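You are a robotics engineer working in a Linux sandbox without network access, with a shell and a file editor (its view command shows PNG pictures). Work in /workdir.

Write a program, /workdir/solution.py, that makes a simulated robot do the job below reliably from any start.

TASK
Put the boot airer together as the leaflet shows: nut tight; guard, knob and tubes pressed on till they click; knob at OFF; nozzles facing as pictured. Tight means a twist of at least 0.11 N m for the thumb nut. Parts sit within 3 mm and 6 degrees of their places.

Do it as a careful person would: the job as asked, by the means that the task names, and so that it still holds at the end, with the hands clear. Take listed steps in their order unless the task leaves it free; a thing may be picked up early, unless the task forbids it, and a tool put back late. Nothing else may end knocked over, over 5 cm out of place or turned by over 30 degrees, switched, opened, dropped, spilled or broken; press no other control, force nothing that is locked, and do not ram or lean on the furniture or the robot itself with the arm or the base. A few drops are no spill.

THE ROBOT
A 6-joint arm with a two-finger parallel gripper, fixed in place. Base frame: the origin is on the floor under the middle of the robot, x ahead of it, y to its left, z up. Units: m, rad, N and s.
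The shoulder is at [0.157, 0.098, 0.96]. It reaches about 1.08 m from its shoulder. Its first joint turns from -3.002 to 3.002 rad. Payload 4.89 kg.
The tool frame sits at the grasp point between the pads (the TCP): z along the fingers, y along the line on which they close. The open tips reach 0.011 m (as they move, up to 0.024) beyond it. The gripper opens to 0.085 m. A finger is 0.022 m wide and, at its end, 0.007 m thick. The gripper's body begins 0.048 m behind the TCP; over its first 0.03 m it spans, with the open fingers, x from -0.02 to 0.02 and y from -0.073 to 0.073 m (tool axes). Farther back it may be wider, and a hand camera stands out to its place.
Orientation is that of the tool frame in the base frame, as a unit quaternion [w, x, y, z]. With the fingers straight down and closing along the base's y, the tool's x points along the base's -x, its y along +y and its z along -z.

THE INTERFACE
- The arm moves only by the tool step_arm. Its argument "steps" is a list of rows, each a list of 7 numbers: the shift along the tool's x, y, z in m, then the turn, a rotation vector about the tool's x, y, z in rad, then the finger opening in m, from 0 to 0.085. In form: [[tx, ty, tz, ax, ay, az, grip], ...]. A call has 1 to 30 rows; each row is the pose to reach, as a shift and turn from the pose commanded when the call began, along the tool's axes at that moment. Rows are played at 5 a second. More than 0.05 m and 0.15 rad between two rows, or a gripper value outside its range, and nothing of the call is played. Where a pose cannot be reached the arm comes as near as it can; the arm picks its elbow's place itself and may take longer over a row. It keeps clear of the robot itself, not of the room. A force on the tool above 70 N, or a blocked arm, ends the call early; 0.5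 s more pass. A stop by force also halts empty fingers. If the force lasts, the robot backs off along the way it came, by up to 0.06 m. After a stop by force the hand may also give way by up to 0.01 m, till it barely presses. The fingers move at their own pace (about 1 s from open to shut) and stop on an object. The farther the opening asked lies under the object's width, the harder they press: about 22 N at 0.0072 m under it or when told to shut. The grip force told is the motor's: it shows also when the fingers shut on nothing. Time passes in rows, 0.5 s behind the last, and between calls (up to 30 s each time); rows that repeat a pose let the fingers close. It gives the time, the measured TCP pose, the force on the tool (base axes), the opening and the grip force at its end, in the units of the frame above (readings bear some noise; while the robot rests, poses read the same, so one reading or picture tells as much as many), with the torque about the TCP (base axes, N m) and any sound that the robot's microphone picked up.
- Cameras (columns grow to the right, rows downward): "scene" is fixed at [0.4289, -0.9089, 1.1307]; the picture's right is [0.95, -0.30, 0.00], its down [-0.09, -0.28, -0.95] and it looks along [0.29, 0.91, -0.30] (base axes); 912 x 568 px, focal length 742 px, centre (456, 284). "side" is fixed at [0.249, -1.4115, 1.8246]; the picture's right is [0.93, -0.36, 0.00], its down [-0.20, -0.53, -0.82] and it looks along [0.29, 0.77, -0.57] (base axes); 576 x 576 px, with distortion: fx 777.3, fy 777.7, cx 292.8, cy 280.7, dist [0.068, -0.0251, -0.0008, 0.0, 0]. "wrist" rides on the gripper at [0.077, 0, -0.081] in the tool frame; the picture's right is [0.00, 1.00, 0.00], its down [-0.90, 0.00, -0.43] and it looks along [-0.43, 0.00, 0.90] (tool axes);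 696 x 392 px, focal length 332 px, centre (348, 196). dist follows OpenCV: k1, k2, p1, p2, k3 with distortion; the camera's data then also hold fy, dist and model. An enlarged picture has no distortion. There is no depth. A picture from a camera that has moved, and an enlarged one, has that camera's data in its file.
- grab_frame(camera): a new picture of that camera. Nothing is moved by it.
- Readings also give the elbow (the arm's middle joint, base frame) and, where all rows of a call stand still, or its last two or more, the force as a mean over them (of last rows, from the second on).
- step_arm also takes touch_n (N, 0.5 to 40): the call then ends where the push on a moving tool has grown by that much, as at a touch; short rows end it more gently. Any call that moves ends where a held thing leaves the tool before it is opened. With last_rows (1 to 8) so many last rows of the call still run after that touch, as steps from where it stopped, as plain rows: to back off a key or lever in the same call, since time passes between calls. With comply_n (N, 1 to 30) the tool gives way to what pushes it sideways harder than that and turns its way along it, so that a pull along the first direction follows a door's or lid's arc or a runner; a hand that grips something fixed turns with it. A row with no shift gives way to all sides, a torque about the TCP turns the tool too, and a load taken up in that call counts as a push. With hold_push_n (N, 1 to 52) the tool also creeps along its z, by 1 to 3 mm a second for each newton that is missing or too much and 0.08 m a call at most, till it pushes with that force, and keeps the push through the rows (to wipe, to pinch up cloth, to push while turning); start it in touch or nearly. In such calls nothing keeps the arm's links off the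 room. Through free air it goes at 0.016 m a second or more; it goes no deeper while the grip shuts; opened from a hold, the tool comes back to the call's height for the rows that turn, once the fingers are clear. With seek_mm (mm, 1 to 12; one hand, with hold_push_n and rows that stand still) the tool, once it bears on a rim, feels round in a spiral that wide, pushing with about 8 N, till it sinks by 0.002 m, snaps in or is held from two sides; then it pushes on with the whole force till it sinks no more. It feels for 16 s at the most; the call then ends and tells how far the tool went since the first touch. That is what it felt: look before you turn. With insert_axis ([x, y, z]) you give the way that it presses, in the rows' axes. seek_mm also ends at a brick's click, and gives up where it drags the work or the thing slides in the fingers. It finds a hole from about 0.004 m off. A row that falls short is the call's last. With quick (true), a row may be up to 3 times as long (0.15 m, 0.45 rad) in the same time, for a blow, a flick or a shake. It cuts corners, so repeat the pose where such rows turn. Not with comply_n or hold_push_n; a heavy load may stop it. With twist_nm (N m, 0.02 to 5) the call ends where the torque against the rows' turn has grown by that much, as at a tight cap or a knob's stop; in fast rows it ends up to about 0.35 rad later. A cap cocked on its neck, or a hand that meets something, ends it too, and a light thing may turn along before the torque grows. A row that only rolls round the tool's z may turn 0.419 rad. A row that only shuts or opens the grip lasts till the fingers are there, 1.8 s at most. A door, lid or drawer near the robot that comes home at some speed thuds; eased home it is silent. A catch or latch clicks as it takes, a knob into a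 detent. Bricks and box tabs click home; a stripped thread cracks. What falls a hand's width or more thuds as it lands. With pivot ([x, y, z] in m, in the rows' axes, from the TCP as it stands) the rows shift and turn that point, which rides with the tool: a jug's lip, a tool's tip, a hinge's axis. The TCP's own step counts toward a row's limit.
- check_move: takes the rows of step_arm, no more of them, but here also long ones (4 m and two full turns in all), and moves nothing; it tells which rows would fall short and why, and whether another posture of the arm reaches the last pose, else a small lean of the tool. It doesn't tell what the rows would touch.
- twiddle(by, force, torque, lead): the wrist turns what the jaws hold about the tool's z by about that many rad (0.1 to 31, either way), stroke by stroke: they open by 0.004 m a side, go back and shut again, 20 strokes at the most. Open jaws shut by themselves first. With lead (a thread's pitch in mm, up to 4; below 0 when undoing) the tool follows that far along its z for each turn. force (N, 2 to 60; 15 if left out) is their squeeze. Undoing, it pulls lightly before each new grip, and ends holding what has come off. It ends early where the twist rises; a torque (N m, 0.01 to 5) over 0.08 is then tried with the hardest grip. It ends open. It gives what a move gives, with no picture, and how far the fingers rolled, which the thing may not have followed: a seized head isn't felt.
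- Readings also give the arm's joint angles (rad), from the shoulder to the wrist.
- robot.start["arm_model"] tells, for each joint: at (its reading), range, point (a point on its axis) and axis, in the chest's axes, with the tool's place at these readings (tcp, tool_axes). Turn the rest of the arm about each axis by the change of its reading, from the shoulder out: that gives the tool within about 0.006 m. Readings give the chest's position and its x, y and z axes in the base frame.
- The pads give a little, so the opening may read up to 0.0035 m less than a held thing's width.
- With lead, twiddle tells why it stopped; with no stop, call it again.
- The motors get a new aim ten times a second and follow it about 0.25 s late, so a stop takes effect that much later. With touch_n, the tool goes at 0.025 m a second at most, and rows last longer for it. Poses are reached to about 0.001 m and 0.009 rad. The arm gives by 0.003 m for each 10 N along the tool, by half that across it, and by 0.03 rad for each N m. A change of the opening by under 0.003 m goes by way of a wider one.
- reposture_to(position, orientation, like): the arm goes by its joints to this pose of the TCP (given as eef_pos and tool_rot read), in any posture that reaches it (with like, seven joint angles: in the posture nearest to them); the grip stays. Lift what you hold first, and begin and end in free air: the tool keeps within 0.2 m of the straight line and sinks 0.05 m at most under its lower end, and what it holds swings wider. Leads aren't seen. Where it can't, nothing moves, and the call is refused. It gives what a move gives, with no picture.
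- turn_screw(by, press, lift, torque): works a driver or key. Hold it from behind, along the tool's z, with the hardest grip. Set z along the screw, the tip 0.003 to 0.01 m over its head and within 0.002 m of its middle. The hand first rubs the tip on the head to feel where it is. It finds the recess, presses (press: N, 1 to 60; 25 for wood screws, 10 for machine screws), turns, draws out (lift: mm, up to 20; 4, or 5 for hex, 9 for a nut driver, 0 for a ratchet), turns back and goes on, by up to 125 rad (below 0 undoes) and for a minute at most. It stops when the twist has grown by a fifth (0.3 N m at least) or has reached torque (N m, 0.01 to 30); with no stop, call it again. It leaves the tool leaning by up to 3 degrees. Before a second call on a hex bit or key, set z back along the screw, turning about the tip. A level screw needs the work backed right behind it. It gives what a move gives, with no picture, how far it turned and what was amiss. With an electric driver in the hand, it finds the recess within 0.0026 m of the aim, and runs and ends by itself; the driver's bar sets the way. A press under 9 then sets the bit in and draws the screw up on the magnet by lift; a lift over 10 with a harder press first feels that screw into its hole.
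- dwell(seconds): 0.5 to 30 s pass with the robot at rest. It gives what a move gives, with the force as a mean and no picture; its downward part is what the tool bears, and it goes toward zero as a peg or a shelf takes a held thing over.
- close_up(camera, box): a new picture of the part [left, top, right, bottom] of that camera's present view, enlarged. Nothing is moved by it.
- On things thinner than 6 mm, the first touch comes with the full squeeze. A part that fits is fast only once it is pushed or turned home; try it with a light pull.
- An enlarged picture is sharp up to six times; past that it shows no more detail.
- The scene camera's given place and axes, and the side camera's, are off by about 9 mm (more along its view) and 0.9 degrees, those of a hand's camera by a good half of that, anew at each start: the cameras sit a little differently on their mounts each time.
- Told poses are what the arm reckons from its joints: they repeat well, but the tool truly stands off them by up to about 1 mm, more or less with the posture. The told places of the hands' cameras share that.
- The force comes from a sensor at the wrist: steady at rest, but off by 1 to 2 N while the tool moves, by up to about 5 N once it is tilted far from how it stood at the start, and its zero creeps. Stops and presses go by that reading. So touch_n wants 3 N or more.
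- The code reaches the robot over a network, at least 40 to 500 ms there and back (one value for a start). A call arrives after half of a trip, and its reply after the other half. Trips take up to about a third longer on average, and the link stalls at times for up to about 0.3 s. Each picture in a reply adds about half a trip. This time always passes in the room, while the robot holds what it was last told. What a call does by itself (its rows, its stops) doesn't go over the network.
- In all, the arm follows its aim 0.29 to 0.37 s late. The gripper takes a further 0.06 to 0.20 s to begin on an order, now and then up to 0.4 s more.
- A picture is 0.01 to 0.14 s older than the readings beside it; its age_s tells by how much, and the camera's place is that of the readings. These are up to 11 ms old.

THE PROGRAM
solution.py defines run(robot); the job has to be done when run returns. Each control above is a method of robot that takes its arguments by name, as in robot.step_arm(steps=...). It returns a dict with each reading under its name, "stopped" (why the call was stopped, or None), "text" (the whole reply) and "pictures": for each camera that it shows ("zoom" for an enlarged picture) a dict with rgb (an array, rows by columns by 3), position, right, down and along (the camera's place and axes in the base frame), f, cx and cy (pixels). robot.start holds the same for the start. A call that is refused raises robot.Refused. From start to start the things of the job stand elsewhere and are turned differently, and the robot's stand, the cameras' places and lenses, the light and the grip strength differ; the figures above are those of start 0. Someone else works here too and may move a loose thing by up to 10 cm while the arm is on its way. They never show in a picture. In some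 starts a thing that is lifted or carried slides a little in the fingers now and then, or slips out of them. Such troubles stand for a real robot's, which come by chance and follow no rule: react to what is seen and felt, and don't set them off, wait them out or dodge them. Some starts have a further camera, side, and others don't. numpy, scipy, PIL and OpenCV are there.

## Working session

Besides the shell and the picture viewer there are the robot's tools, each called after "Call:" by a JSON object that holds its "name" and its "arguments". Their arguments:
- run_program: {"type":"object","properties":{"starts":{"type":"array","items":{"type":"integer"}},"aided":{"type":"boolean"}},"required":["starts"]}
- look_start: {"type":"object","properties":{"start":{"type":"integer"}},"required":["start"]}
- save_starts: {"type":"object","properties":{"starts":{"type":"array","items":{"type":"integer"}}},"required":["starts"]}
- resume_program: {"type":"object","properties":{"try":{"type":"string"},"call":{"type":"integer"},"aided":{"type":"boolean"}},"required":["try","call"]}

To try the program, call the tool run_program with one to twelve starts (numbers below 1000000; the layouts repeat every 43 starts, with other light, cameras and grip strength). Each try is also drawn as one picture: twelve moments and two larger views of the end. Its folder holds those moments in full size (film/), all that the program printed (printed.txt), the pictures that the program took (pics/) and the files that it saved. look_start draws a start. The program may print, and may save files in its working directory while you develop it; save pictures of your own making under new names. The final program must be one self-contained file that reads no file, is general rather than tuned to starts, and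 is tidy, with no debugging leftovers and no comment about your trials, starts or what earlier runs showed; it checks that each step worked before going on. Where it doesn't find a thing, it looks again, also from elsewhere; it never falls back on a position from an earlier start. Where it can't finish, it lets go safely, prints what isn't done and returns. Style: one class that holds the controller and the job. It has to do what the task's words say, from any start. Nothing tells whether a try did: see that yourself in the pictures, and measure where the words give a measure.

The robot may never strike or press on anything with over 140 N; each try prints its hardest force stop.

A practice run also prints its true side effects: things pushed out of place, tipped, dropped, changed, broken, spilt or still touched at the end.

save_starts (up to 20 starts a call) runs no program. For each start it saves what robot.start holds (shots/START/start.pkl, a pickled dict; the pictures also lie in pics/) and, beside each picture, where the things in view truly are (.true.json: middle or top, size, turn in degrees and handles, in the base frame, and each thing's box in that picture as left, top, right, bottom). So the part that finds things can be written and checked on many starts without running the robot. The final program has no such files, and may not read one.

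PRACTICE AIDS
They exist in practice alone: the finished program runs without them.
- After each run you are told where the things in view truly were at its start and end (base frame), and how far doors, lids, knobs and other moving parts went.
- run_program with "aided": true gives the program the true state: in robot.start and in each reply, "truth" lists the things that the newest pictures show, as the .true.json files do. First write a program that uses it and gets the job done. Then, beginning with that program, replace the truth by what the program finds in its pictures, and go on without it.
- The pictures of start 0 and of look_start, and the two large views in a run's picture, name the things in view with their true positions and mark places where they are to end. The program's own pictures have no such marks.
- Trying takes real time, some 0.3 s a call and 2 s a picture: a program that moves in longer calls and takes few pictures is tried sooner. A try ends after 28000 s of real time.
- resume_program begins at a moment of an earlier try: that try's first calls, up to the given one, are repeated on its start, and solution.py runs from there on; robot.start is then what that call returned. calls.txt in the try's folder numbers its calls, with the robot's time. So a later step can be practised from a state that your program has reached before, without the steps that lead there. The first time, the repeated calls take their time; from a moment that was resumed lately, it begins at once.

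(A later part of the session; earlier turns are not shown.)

View /workdir/runs/041_start42/film.png

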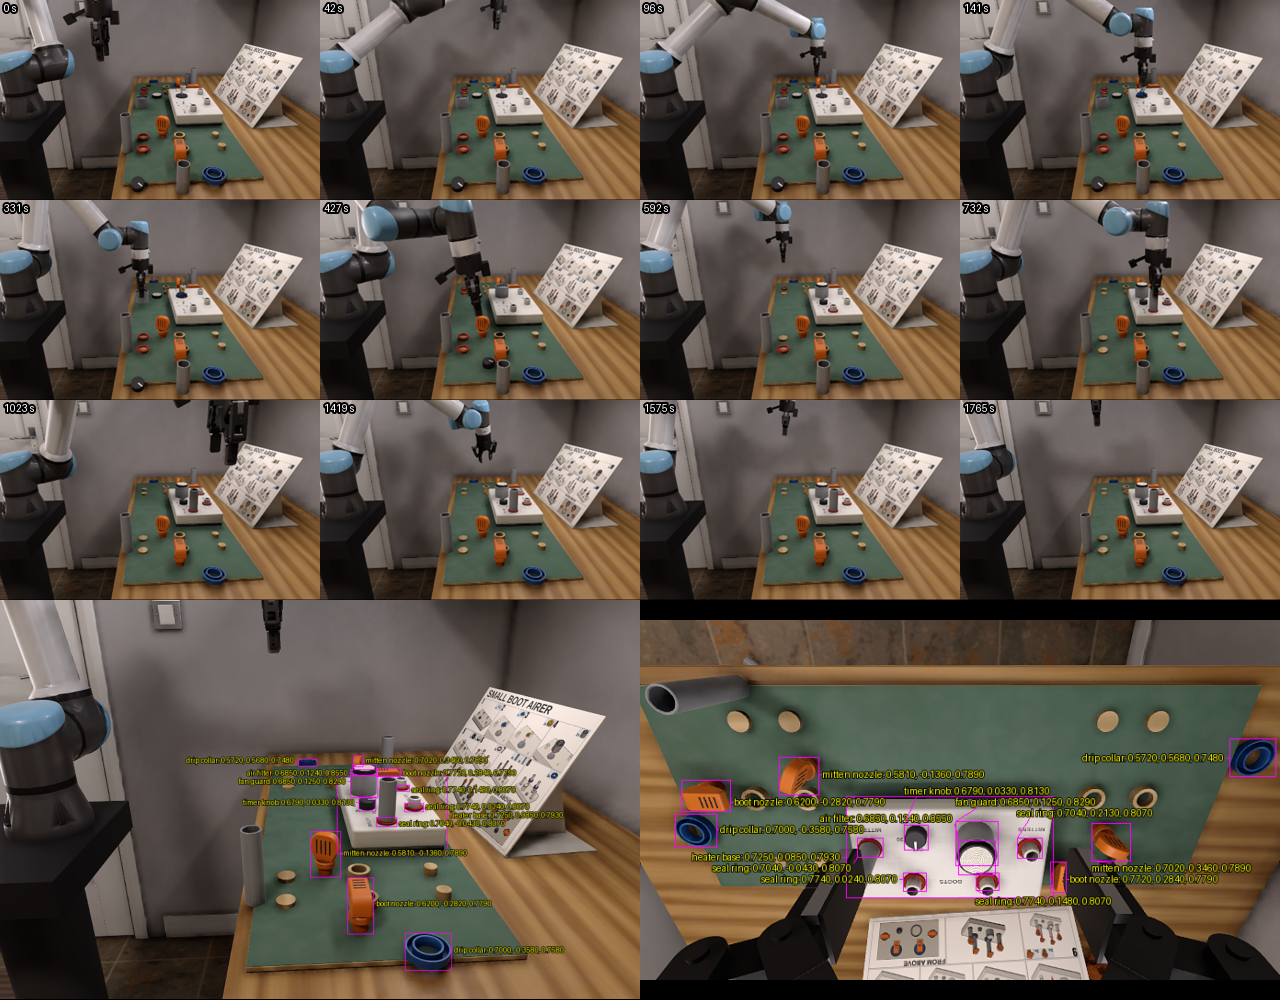

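View /workdir/runs/041_start566/film.png

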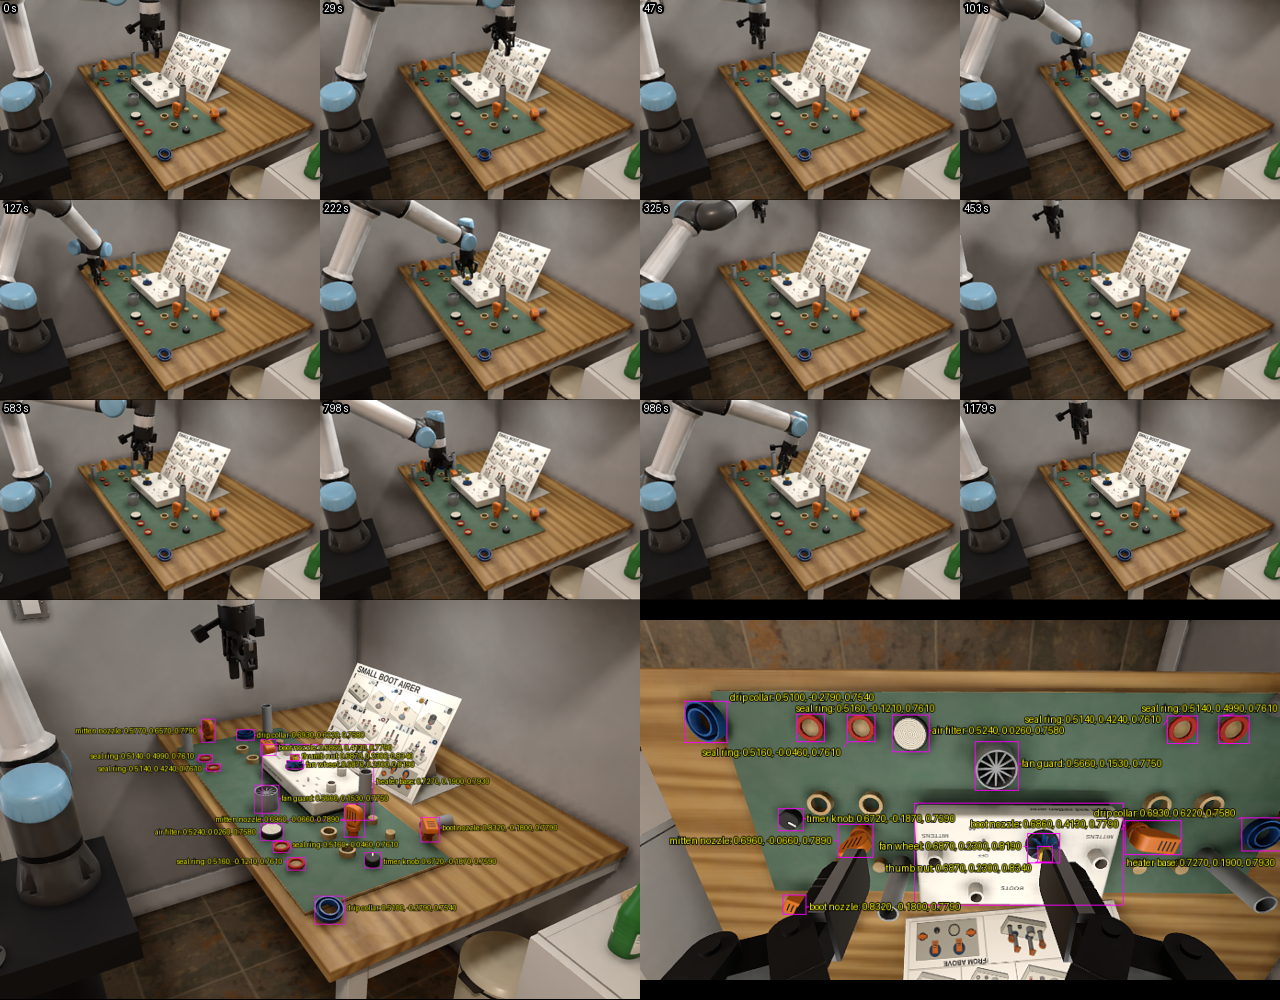

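```bash
cd /workdir; cp solution.py dev/solution_v9_final.py; cat dev/p4_job.py
```

```text
    # ------------------------------------------------------------- knowing the bench

    def __init__(self, robot):
        self.robot, self.events, self.bias = robot, "", np.zeros(6)
        self.mishaps = (Setback, robot.Refused, ValueError, IndexError, cv2.error)
        self.shots = 0  #DEV
        self.note(robot.start)
        self.opening, self.load, self.haven = OPEN, None, self.tool
        self.camera, self.mount, self.evidence = CAMERA, np.eye(4), 0.03 * np.eye(5)
        self.cast, self.white = np.ones(3, np.float32), 210.0
        self.lens = self.as_view(robot.start["pictures"]["wrist"], self.width)
        self.base = self.board = self.reversed = None
        self.parts, self.mistaken, self.leaflet = [], [], []
        self.doubt, self.chance = 0, np.random.default_rng(0)

    def log(self, *words):  #DEV
        with open("log.txt", "a") as f:  #DEV
            print(f"{self.now['clock']:.0f} #{self.shots}", *words, file=f)  #DEV
  #DEV
    def tell(self, pose, frame):  #DEV
        d = inv(frame) @ pose  #DEV
        return "[" + " ".join(f"{v:.1f}" for v in d[:3, 3] / MM) + " | " + " ".join(f"{v:.1f}" for v in rotvec(d) / DEG) + "]"  #DEV
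  #DEV
    def keep(self, tag, kind, before, pose, quality, views):  #DEV
        import pickle  #DEV
        with open("fits.pkl", "ab") as f:  #DEV
            pickle.dump(dict(tag=tag, kind=kind.name, before=before, pose=pose, quality=quality, views=[v.number for v in views], width=self.width, tool=self.tool, base=self.base, board=self.board, mount=self.mount, cast=self.cast, white=self.white, bias=self.bias, leaflet=[b.points for b in self.leaflet], parts=[(p.kind.name, p.pose, p.seat) for p in self.parts]), f)  #DEV
  #DEV
    def floors(self):
        """The solids that parts rest on, which the fingers may come close to."""
        return moved(self.board, BOARD[:1] + SEAL_STANDS + BENCH_TOP) + moved(self.base, HEATER)

    def clutter(self, but=None):
        """All other solids, save the part in the hand and the one given."""
        return (moved(self.board, BOARD[5:] + WALL_AND_SHELF) + self.leaflet
                + [body for part in self.parts if part is not but and part is not self.load
                   for body in moved(part.pose, part.kind.bodies)])

    def obstacles(self, but=None):
        return self.floors() + self.clutter(but)

    def find_base(self):
        for y, pitch in [(0.1, 12), (0.3, 12), (-0.15, 12), (0.1, -5), (0.1, 25)]:
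            self.glide(shift(HOME[0], y, HOME[2]) @ turn(Y * -pitch * DEG) @ DOWN)
            view = self.look()
            self.base = self.spot_base(view)
            if self.base is not None:
                return view
        raise Setback("the heater base was not found")

    def tour(self, stops):
        """Pictures from the camera stops; after a setback the stops are shifted a little."""
        self.opening = OPEN
        offset = min(self.doubt, 3) * self.chance.uniform(-0.02, 0.02, 3) * [1, 1, 0]
        return [self.look() for eye, target, yaw in stops
                if self.gaze(apply(self.board, eye + offset), apply(self.board, target), yaw)]

    def get_bearings(self):
        """Finds the base, calibrates the hand camera on it, then finds the board, leaflet and parts."""
        views = [self.find_base()]
        self.board = shift(self.base[:3, 3])
        self.leaflet = moved(self.board, LEAFLET_ZONE)
        for self.doubt in range(3):
            views += self.tour(CALIBRATION)
            if self.solve_mount(views):
                break
        else:
            raise Setback("the hand camera could not be calibrated")
        self.learn_cast(views)
        self.find_board(views)
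        self.leaflet, self.doubt = moved(self.board, LEAFLET_ZONE), 0
        overview = self.tour(SURVEY)
        views += overview
        self.solve_mount(views)
        self.learn_cast(views)
        self.find_board(views)
        leaflet = self.find_leaflet(overview[:5])
        if leaflet is not None:
            self.leaflet = moved(leaflet, LEAFLET_STAND)
        self.find_parts(views)
        self.log("base", self.tell(self.base, np.eye(4)), "mount", self.tell(self.mount, np.eye(4)), leaflet is not None)  #DEV

    # -------------------------------------------------------------- handling parts

    def close_look(self, kind, pose, margin=0.008):
        middle = apply(pose, kind.middle)
        points = apply(pose, kind.points)
        return self.look(points + unit(points - middle) * margin)

    def refit(self, part, start, views, nudges, spread, axes=np.eye(4)):
        """Fits a part near a pose, trying nudged starts as long as the fit is poor."""
        kind, middle = part.kind, apply(start, part.kind.middle)
        hiders = self.in_the_way(self.obstacles(part), views, middle, kind.size + 0.01)
        best = start, 0.0
        for nudge in [(0 * Z, 0 * Z), *nudges]:
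            pose, quality = self.fit(kind, nudged(kind, start, *nudge), views, hiders, 5, spread, axes)
            if kind is KNOB:
                pose = self.aim_knob(pose, views)
            pose, quality = self.fit(kind, pose, views, hiders, 2.5, spread, axes)
            if part is not self.load:
                quality *= self.right_way_up(kind, pose, views, hiders)
            if quality > best[1] + 0.03:
                best = pose, quality
            if best[1] > 0.75:
                break
        return best

    def inspect(self, part, views):
        """Measures a loose part in close views; tells whether it is about where it was thought to be."""
        nudges = [(0 * Z, s * 25 * axis) for axis in (X, Y) for s in (-1, 1)]
        nudges += [(s * 7 * axis, 0 * Z) for axis in (X, Y) for s in (-1, 1)]
        pose, quality = self.refit(part, part.pose, views, nudges, (8, 8, 3, 10, 10, 20))
        self.log("  inspect", round(quality, 2), self.tell(pose, part.pose), self.tell(pose, self.board)); self.keep("inspect", part.kind, part.pose, pose, quality, views)  #DEV
        if quality < 0.45 or self.refit(part, pose, views[-1:], [], (1,) * 6)[1] < 0.3:
            self.mistaken, self.reversed = self.mistaken + [part], None
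            raise Setback(f"the {part.kind.name} is not where it was")
        before, part.pose = part.pose, self.settled(part.kind, pose)
        return norm(apply(part.pose, part.kind.points) - apply(before, part.kind.points)).max() < 3 * MM

    def pick(self, plan, planner):
        """Looks closely at a part, plans anew if need be, and grips it; tells whether there was a way."""
        part, views = plan.part, []
        for _ in range(5):
            self.log("plan", part.kind.name, round(plan.cost, 1), plan.info, plan.goal if len(plan.goal) == 2 else "aside")  #DEV
            part.pose, self.opening = plan.frame, plan.opening
            near = part.pose @ plan.grasp @ shift(-Z * HOVER)
            lookouts = [] if views else [near @ shift(0, side, -0.085) for side in (0.07, -0.07, 0)]
            stop = next((far for far in lookouts
                         if self.is_clear(line(near, far, 0.02)) and self.route(far)), near)
            self.travel(stop)
            views.append(self.close_look(part.kind, part.pose))
            if self.inspect(part, views):
                plan.frame = part.pose
                if stop is near:
                    self.take(plan)
                    return True
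            elif (plan := planner()) is None:
                return False
        raise Setback(f"the {part.kind.name} does not keep its place")

    def take(self, plan):
        part, style = plan.part, plan.style
        grasp = part.pose @ plan.grasp
        close = grasp @ shift(-Z * 0.03)
        self.glide(close)
        if self.glide(grasp, 0.005, touch_n=5) and norm(self.tool[:3, 3] - grasp[:3, 3]) > 2.5 * MM:
            self.glide(close)
            raise Setback(f"the fingers met something at the {part.kind.name}")
        if style is BY_THE_WALL and self.doubt > 1 and self.glide(grasp @ shift(Z * 5 * MM), MM, touch_n=3):
            self.glide(self.tool @ shift(-Z * 1.3 * MM))
        self.grip(style.width - style.squeeze)
        self.log("  grip", self.tell(self.tool, grasp), self.width, self.now["grip_force"], self.now["contact_force"])  #DEV
        if not style.soft and abs(self.width - style.width) > 4.5 * MM:
            self.grip(plan.opening)
            self.glide(close)
            raise Setback(f"the {part.kind.name} was missed")
        self.load, part.hold, part.plan, self.events = part, inv(plan.grasp), plan, ""

    def holding(self):
        if self.load and self.load.plan.style.soft:
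            return "left the tool" not in self.events
        return bool(self.load) and self.width > self.opening + 1.5 * MM

    def lift(self):
        """Lifts the gripped part with a light pull; tells whether it came up."""
        above = shift(Z * 0.03) @ self.tool
        for pull in (6, 25 if self.load.kind is SEAL else 6):
            stopped = self.glide(above, 0.002 if self.load.plan.style.soft else 0.005, touch_n=pull)
            if not self.holding():
                raise Setback(f"the {self.load.kind.name} slipped from the fingers")
            if not stopped:
                return True
        return False

    def check_hold(self):
        """Measures how the part sits in the fingers; gives how far it has slid."""
        part = self.load
        if not self.holding():
            raise Setback(f"the {part.kind.name} slipped from the fingers")
        start = self.tool @ part.hold
        view = self.close_look(part.kind, start, 0.012)
        across, along = self.tool[:3, 1], start[:3, 2]
        axes = np.eye(4)
        axes[:3, :3] = np.c_[unit(np.cross(across, along)), across, along]
        nudges = [(way * size, 0 * Z) for way in (along, axes[:3, 0]) for size in (-7, 7)]
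        nudges += [(0 * Z, across * s * 14) for s in (-1, 1)] + [(-14 * Z, 0 * Z)]
        pose, quality = self.refit(part, start, [view], nudges, (5, 1.5, 5, 2, 6, 10), axes)
        self.log("  hold", round(quality, 2), self.tell(pose @ inv(part.hold), self.tool), self.width); self.keep("hold", part.kind, start, pose, quality, [view])  #DEV
        slid = norm(apply(pose, part.kind.points) - apply(start, part.kind.points)).max()
        if quality < (0.35 if slid < 2 * MM else 0.5):
            raise Setback(f"the {part.kind.name} has twisted in the fingers")
        part.hold = inv(self.tool) @ pose
        return slid

    def let_go(self):
        part, self.load = self.load, None
        part.pose = self.tool @ part.hold
        self.grip(part.plan.opening)
        self.glide(self.tool @ shift(-Z * HOVER), 0.02)

    def set_down(self, place):
        """Stands the held part at a pose on the bench."""
        down = place @ inv(self.load.hold)
        self.travel(shift(Z * 0.03) @ down)
        if not self.load.plan.style.soft:
            with suppress(Setback):
                self.check_hold()
        if self.leeway(place @ inv(self.load.hold), self.cargo(self.width), self.obstacles()) > -5 * MM:
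            down = place @ inv(self.load.hold)
        self.glide(shift(-Z * 3 * MM) @ down, 0.003, touch_n=4)
        self.let_go()

    def landed(self, kind, pose):
        """Where a part that is let go at a pose comes to rest."""
        return self.settled(kind, pose, 75, 40) if kind.flat else pose

    def move_aside(self, part, suits):
        """Moves a part to a clear patch that suits; tells whether there was one."""
        for place in self.free_places(part):
            plan = self.plan_moving(part, place)
            if plan and suits(place):
                carry = place @ inv(part.pose)
                if self.pick(plan, lambda: self.plan_moving(part, carry @ part.pose)):
                    if not self.lift():
                        self.reversed = None
                        raise Setback(f"the {part.kind.name} is stuck")
                    self.set_down(part.plan.goal)
                    part.pose = self.landed(part.kind, part.pose)
                    part.shifted = not on_edge(part)
                return True
        return False

    def push_clear(self, part):
        """Pushes a part that cannot be gripped into free room, lightly and with the fingers shut."""
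        plan = None if self.spot_under(part) else self.plan_pushing(part)
        if plan:
            start, way = plan
            self.log("push", part.kind.name, self.tell(start, self.board), way.round(3))  #DEV
            self.grip(0)
            self.travel(shift(Z * HOVER) @ start)
            if not self.glide(start, 0.005, touch_n=5):
                self.glide(shift(way) @ start, 0.003, touch_n=5)
                self.log("  pushed", self.tell(self.tool, self.board), self.now["contact_force"])  #DEV
            self.glide(shift(2 * Z * HOVER - way / 20) @ self.tool, 0.01)

    def make_reachable(self, part, step, spots):
        """Lays an awkward part where it can be taken well, or else moves a neighbour away."""
        def suits(place):
            before, part.pose = part.pose, self.landed(part.kind, place)
            plan = self.plan_fitting(part, step, spots, AWKWARD - 1) or on_edge(part)
            part.pose = before
            return bool(plan)

        if self.move_aside(part, suits):
            return True
        middle = apply(part.pose, part.kind.middle)
        neighbours = sorted((other for other in self.parts if other is not part and not other.seat),
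                            key=lambda other: norm(other.pose[:3, 3] - middle) - other.kind.height)
        return any(self.move_aside(other, lambda place: norm(place[:3, 3] - middle) > 0.13)
                   for other in neighbours[:2] if norm(other.pose[:3, 3] - middle) < 0.13)

    def shut_in(self, part):
        """Tells whether the parts that are fitted before this one will keep the arm from it."""
        outward = (part.pose[:3, 3] - SHOULDER) * [1, 1, 0]
        if norm(outward) < FAR:
            return False
        parts, farther = self.parts, Record(kind=part.kind, pose=shift(outward * 0.008) @ part.pose)
        self.parts = [Record(kind=step.kind, pose=self.seat_pose(spot, (step.yaws or [0])[0], step.seat))
                      for step in STEPS[:STEPS.index(STEP_OF[part.kind]) + 1] for spot in step.spots]
        plan = self.choose_grasp(farther, lambda *grasp: (0, None), AWKWARD)
        self.parts = parts
        return plan is None

    def look_ahead(self, current):
        """Brings a far part of a later step nearer while there is still room; tells whether it moved any."""
        return any(self.make_reachable(part, step, step.spots)
                   for step in STEPS[STEPS.index(current) + 1:] for part in self.parts
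                   if part.kind is step.kind and not part.shifted and self.shut_in(part))

    # ---------------------------------------------------------------- fitting parts

    def height(self):
        """How high the held part's underside is over the board."""
< truncated lines 286-305 >
...yaw):
        """Brings the held part over its mate and feels it in, down to where it is let go."""
        def over(offset, height):
            return shift(offset) @ self.seat_pose(spot, yaw, height) @ inv(self.load.hold)

        def is_in():
            return "snap" in self.events or self.height() < step.release + (0.02 if slides else 3 * MM)

        self.travel(over(0 * Z, step.hover))
        slides = step.kind is COLLAR
        depth = step.release - (0 if slides else 4 * MM)
        for misses, offset in enumerate(SPIRAL):
            if self.check_hold() > 3 * MM:
                self.travel(over(offset, step.hover))
                self.check_hold()
            if min(self.leeway(over(offset, height), self.cargo(self.width), self.obstacles(), spare=0.2)
                   for height in (step.release, step.hover)) < -3 * MM:
                break
            self.settle(over(offset, step.mouth + 4 * MM))
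            self.lower(depth, 5)
            if step.clicks and not is_in() and self.height() < step.mouth - 2.5 * MM:
                self.lower(depth, 12)
                if step.kind is GUARD and misses and self.holding() and self.height() > 0.079:
                    self.reverse(self.load)
            if misses > 2 and step.kind is not SEAL and not is_in() and self.height() > step.mouth - 6 * MM:
                self.feel_about()
            if is_in():
                return
            if self.height() < step.mouth - 6 * MM and (not slides or misses > 6):
                self.lower(depth, 12)
                return
            self.glide(over(offset, step.hover))
        raise Setback(f"the {step.kind.name} would not go on")

    def press_home(self):
        """Presses the held part on till it clicks; without a click, a light pull has to show it fast."""
        for force in (10, 18, 26, 35):
            if "snap" in self.events:
                return
            self.lower(self.height() - 0.004 - force * 0.0003, force, 0.002)
        if "snap" not in self.events and self.lift():
            raise Setback(f"the {self.load.kind.name} did not click")

    def start_nut(self):
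        """Starts the held nut on its thread and lets go; one that is upside down then slides down."""
        nut, start = self.load, self.seat_pose(MOTOR, 0, 0.085)
        stroke = [shift(-Z * PITCH * spin / 2 / np.pi) @ about(start[:3, 3], -Z * spin) @ self.tool
                  for spin in np.arange(1, 20) * 0.135]
        self.play(list(takewhile(lambda pose: posture(pose) is not None, stroke)))
        self.let_go()
        view = self.close_look(NUT, start, 0.016)
        pose, quality = self.refit(nut, start, [view], [(-7 * Z, 0 * Z)], (0.7, 0.7, 8, 4, 4, 20))
        self.log("  thread", round(quality, 2), self.tell(pose, start)); self.keep("thread", NUT, start, pose, quality, [view])  #DEV
        if quality > 0.45 and (start - pose)[2, 3] > 5 * MM:
            nut.pose = pose
            self.reverse(nut)

    def tighten(self, nut):
        """Runs the nut down its thread till the twist reaches the torque."""
        height = np.clip((inv(self.base) @ nut.pose)[2, 3], 0.078, 0.086)
        grasp = shift(self.seat_pose(MOTOR, 0, height)[:3, 3]) @ self.grasp_pose(PINCHES[NUT][0], 0, 0)
        self.opening = 0.036
        self.travel(grasp @ shift(-Z * HOVER))
        self.glide(grasp, 0.02)
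        for _ in range(6):
            self.note(self.robot.twiddle(by=31, force=15, torque=TIGHT, lead=PITCH / MM))
            self.log("  twiddled", self.tell(self.tool, self.base), self.now["stopped"], self.now.get("fingers rolled"))  #DEV
            if stopped := self.now["stopped"]:
                break
        self.glide(self.tool @ shift(-Z * HOVER))
        if "torque asked" not in str(stopped):
            raise Setback("the thumb nut did not come tight")

    def clings(self, seal):
        """Tells whether a seal that was let go still hangs on the finger that was inside it."""
        start = self.tool @ shift(-Y * 3.5 * MM) @ seal.hold
        view = self.close_look(SEAL, start, 0.012)
        nudges = [(0 * Z, s * 18 * self.tool[:3, n]) for n in (0, 1) for s in (-1, 1)]
        pose, quality = self.refit(seal, start, [view], nudges, (3, 4, 3, 12, 12, 10))
        self.log("  clings", round(quality, 2), self.tell(pose, start)); self.keep("clings", SEAL, start, pose, quality, [view])  #DEV
        return quality > 0.45 and norm(pose[:3, 3] - start[:3, 3]) < 0.012

    def shed(self, seal, spot):
        """Wipes a clinging seal off against a bare spigot, so that it comes to lie on the deck."""
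        def cost(pose):
            x, y, _ = np.abs(apply(inv(self.base) @ pose, -Y * 0.022)) / MM
            return (self.crowding([pose, pose @ shift(-Y * 0.012)], self.cargo(self.opening, seal),
                                  self.floors(), self.clutter(seal))
                    + max(0, x - 70, y - 140) + angle(pose[:3, 1], Y))

        start = min((self.seat_pose(spot, yaw, (DECK + 2) * MM) @ shift(Y * 0.042)
                     @ self.grasp_pose(BY_THE_WALL, 0, 0) for yaw in range(15, 360, 30)), key=cost)
        for stroke in (0.011, 0.013, 0.012):
            self.travel(start @ shift(-Z * HOVER))
            self.glide(start, 0.005, touch_n=5)
            self.glide(self.tool @ shift(-Y * stroke), 0.002, touch_n=12)
            self.glide(self.tool @ shift(-Z * HOVER), 0.02)
            if not self.clings(seal):
                break

    def unhook(self, seal, spot):
        """Frees a seal that rides on its spigot's rim: one finger levels it, the other centres it."""
        high = (inv(self.base) @ seal.pose)[:2, 2] * -np.sign(seal.pose[2, 2])
        frame = self.seat_pose(spot, np.arctan2(-high[0], high[1]) / DEG, 0)
        crest = max(apply(inv(frame) @ seal.pose, SEAL.points), key=lambda point: point[2])[1] / MM
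        first = min(crest - 1.5, 11)

        def pose(out, height, flip):
            return (frame @ shift(0, out * MM, height * MM) @ turn(X * 14 * DEG)
                    @ shift(0, -self.opening / 2, tip(self.opening)) @ turn(Z * flip) @ DOWN)

        self.opening = 0.042
        balls, others = self.cargo(self.opening), self.clutter(seal)
        flips = [flip for flip in (0, np.pi) if self.leeway(pose(first, 85, flip), balls, others) > 0]
        if flips:
            flip = min(flips, key=lambda flip: angle(pose(0, 0, flip)[:3, 1], Y))
            self.travel(pose(first, 104, flip))
            for opening, out, height in ((42, first + 2, 84.7), (36, 15.8, 84.7), (36, 15.8, 81)):
                self.opening = opening * MM
                self.glide(pose(out, height, flip), 0.002, touch_n=4)
                self.log("  unhook", self.tell(self.tool, pose(out, height, flip))); self.close_look(SEAL, seal.pose, .02)  #DEV
            self.glide(pose(out, 104, flip))

    def push_down(self, seal, spot):
        """Presses a hanging seal level with its spigot's top, then strokes it down to the deck."""
        def pose(spin, height):
            return shift(self.seat_pose(spot, 0, height + tip(0.024))[:3, 3]) @ turn(Z * spin * DEG) @ DOWN

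        def cost(spin):
            return (self.crowding([pose(spin, 0.064), pose(spin, 0.1)], self.cargo(0.03), self.floors(),
                                  self.clutter(seal))
                    + 30 * abs(pose(spin, 0)[:3, 0] @ seal.pose[:3, 2]) + abs(spin) / 90)

        if apply(inv(self.base) @ seal.pose, SEAL.points)[:, 2].max() > 0.082:
            self.unhook(seal, spot)
        spin = min(range(-150, 151, 15), key=cost)
        self.opening = 0.019
        self.travel(pose(spin, 0.1))
        for opening, depth in ((0.019, 0.076), (0.0275, 0.061)):
            self.grip(opening)
            self.glide(pose(spin, depth), 0.003, touch_n=6)
            self.log("  pushed", self.tell(self.tool, pose(spin, 0)))  #DEV
            on_the_rim = self.tool[2, 3] > pose(spin, 0.082)[2, 3]
            self.glide(pose(spin, 0.092))
            if on_the_rim:
                break
        self.glide(pose(spin, 0.12))

    def is_seated(self, part, step, spot):
        """Looks at a part on a spot, in doubt also from the sides; tells whether it sits right."""
        kind, views, enough = part.kind, [], 0.35 if step.clicks or part.kind is NUT else 0.55
        yaw = rotvec(inv(self.base) @ part.pose)[2] / DEG
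        yaw = min(step.yaws or [yaw], key=lambda right: abs(wrap(right - yaw, 360)))
        seat = self.seat_pose(spot, yaw, step.seat)
        middle = apply(seat, kind.middle)
        nudges = [((part.pose - seat)[:3, 3] / MM, rotvec(part.pose @ inv(seat)) / DEG)]
        nudges += [(Z * up, 0 * Z) for up in (6, 12, 18, 24)] + HANGING * (kind is SEAL)
        for side in (0, 1, -1):
            if side:
                self.opening = OPEN
                self.gaze(middle + (-0.09, 0.06 * side, 0.21), middle)
            views.append(self.close_look(kind, seat, 0.016))
            pose, quality = self.refit(part, seat, views, nudges, (1 + 4 * abs(side),) * 2 + (8, 4, 4, 20))
            self.log("  seated", round(quality, 2), self.tell(pose, seat)); self.keep("seated", kind, seat, pose, quality, views)  #DEV
            error = inv(seat) @ pose
            if (quality > enough and norm(error[:2, 3]) < 2.5 * MM and -4 * MM < error[2, 3] < 2.2 * MM
                    and angle(error[:3, 2], Z) < 4.5 * DEG
                    and (not step.yaws or abs(rotvec(error)[2]) < 3.5 * DEG)):
                part.pose = seat
                return True
        if quality < enough or error[2, 3] < -7 * MM:
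            raise Setback(f"the {kind.name} is not on its seat")
        part.pose = pose
        return False

    def spot_under(self, part):
        """The free spot that a part is on, if any."""
        where = apply(inv(self.base) @ part.pose, part.kind.middle)[:2] / MM
        return next((spot for spot in self.free_spots(STEP_OF[part.kind]) if norm(where - spot) < 7), None)

    def confirm(self, part, step):
        """Counts a part on a spot as fitted if it sits right; a seal is helped down if need be."""
        for remedies_left in (3, 2, 1, 0):
            spot = self.spot_under(part)
            if spot and self.is_seated(part, step, spot):
                part.seat = spot
                return True
            if not (remedies_left and part.kind is SEAL and self.spot_under(part)):
                return False
            self.push_down(part, spot)

    def fit_next(self, step):
        """Fits one more part of a step, the most awkward first, or makes it easier to take."""
        spots = self.free_spots(step)
        parts = [part for part in self.parts if part.kind is step.kind and not part.seat]
        if not parts:
            raise Setback(f"a {step.kind.name} was not found")
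        astray = [part for part in parts if (inv(self.base) @ part.pose)[2, 3] > 0.045]
        if astray and not step.clicks and step.kind is not NUT and self.confirm(astray[0], step):
            return
        parts = astray or parts
        plans = [plan for plan in (self.plan_fitting(part, step, spots, AWKWARD) for part in parts) if plan]
        plan = max(plans, key=lambda plan: plan.cost) if plans else self.plan_fitting(parts[0], step, spots)
        if not plans and not (plan and parts[0].shifted) and self.make_reachable(parts[0], step, spots):
            return
        if plan is None:
            self.push_clear(parts[0])
            raise Setback(f"the {step.kind.name} could not be gripped where it lay")
        part = plan.part
        if not self.pick(plan, lambda: self.plan_fitting(part, step, spots)):
            return
        spot, yaw = part.plan.goal
        if self.lift():
            self.insert(step, spot, yaw)
            if step.clicks:
                self.press_home()
            if part.kind is NUT:
                self.start_nut()
        elif not self.spot_under(part):
            raise Setback(f"the {step.kind.name} is stuck")
        elif part.kind is KNOB:
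            self.glide(self.seat_pose(spot, yaw, self.height()) @ inv(part.hold), twist_nm=0.1)
        if self.load:
            self.let_go()
        if part.kind is NUT:
            self.tighten(part)
        if part.kind is SEAL and self.clings(part):
            self.shed(part, spot)
            raise Setback("the seal ring clung to a finger")
        self.confirm(part, step)

    def recover(self):
        """Frees the hand after a setback: what it holds goes back to where it came from."""
        if self.load:
            self.grip(self.opening)
        if not self.holding():
            self.load = None
        elif self.height() > 0.09 or self.lift():
            self.back_out()
            self.set_down(self.load.pose)
        else:
            self.let_go()
        self.back_out()

    def free_spots(self, step):
        taken = [part.seat for part in self.parts if part.kind is step.kind]
        return [spot for spot in step.spots if spot not in taken]

    def do_step(self, step):
        self.doubt, fresh = 0, True
        for _ in range(3 * len(step.spots) + 12):
            try:
                if not fresh:
                    self.recover()
                    self.find_parts(self.tour(SURVEY))
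                if self.doubt > 1 or not self.look_ahead(step):
                    self.fit_next(step)
                fresh = True
            except self.mishaps as setback:
                print(f"Trying again: {setback}.")
                self.log("SETBACK", setback)  #DEV
                if not isinstance(setback, Setback): import traceback; self.log(traceback.format_exc())  #DEV
                self.doubt, fresh = self.doubt + 1, False
                if self.now["clock"] > getattr(self, "limit", 1700) or self.doubt > 5: break  #DEV
            if not self.free_spots(step):
                return
        raise Setback(f"the {step.kind.name} could not be fitted")

    def withdraw(self):
        """Leaves the hand empty and clear of everything."""
        for _ in range(3):
            try:
                self.recover()
                self.travel(shift(HOME) @ DOWN)
                return
            except self.mishaps as setback:
                print(f"While withdrawing: {setback}.")
        if self.load:
            self.lower(BENCH * MM, 4, 0.005)
            self.let_go()

    def work(self):
        try:
            self.get_bearings()
            import os  #DEV
            if os.path.exists("/workdir/dev/hook.py"): exec(open("/workdir/dev/hook.py").read(), globals()); hook(self)  #DEV
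            for step in STEPS:
                self.do_step(step)
        except self.mishaps as setback:
            print(f"Stopped: {setback}.")
        if self.base is not None:
            self.withdraw()
        missing = [f"{len(spots)} {step.kind.name}" for step in STEPS if (spots := self.free_spots(step))]
        print("Not fitted: " + ", ".join(missing) + "." if missing else "The boot airer is assembled.")


def run(robot):
    Assembler(robot).work()
```

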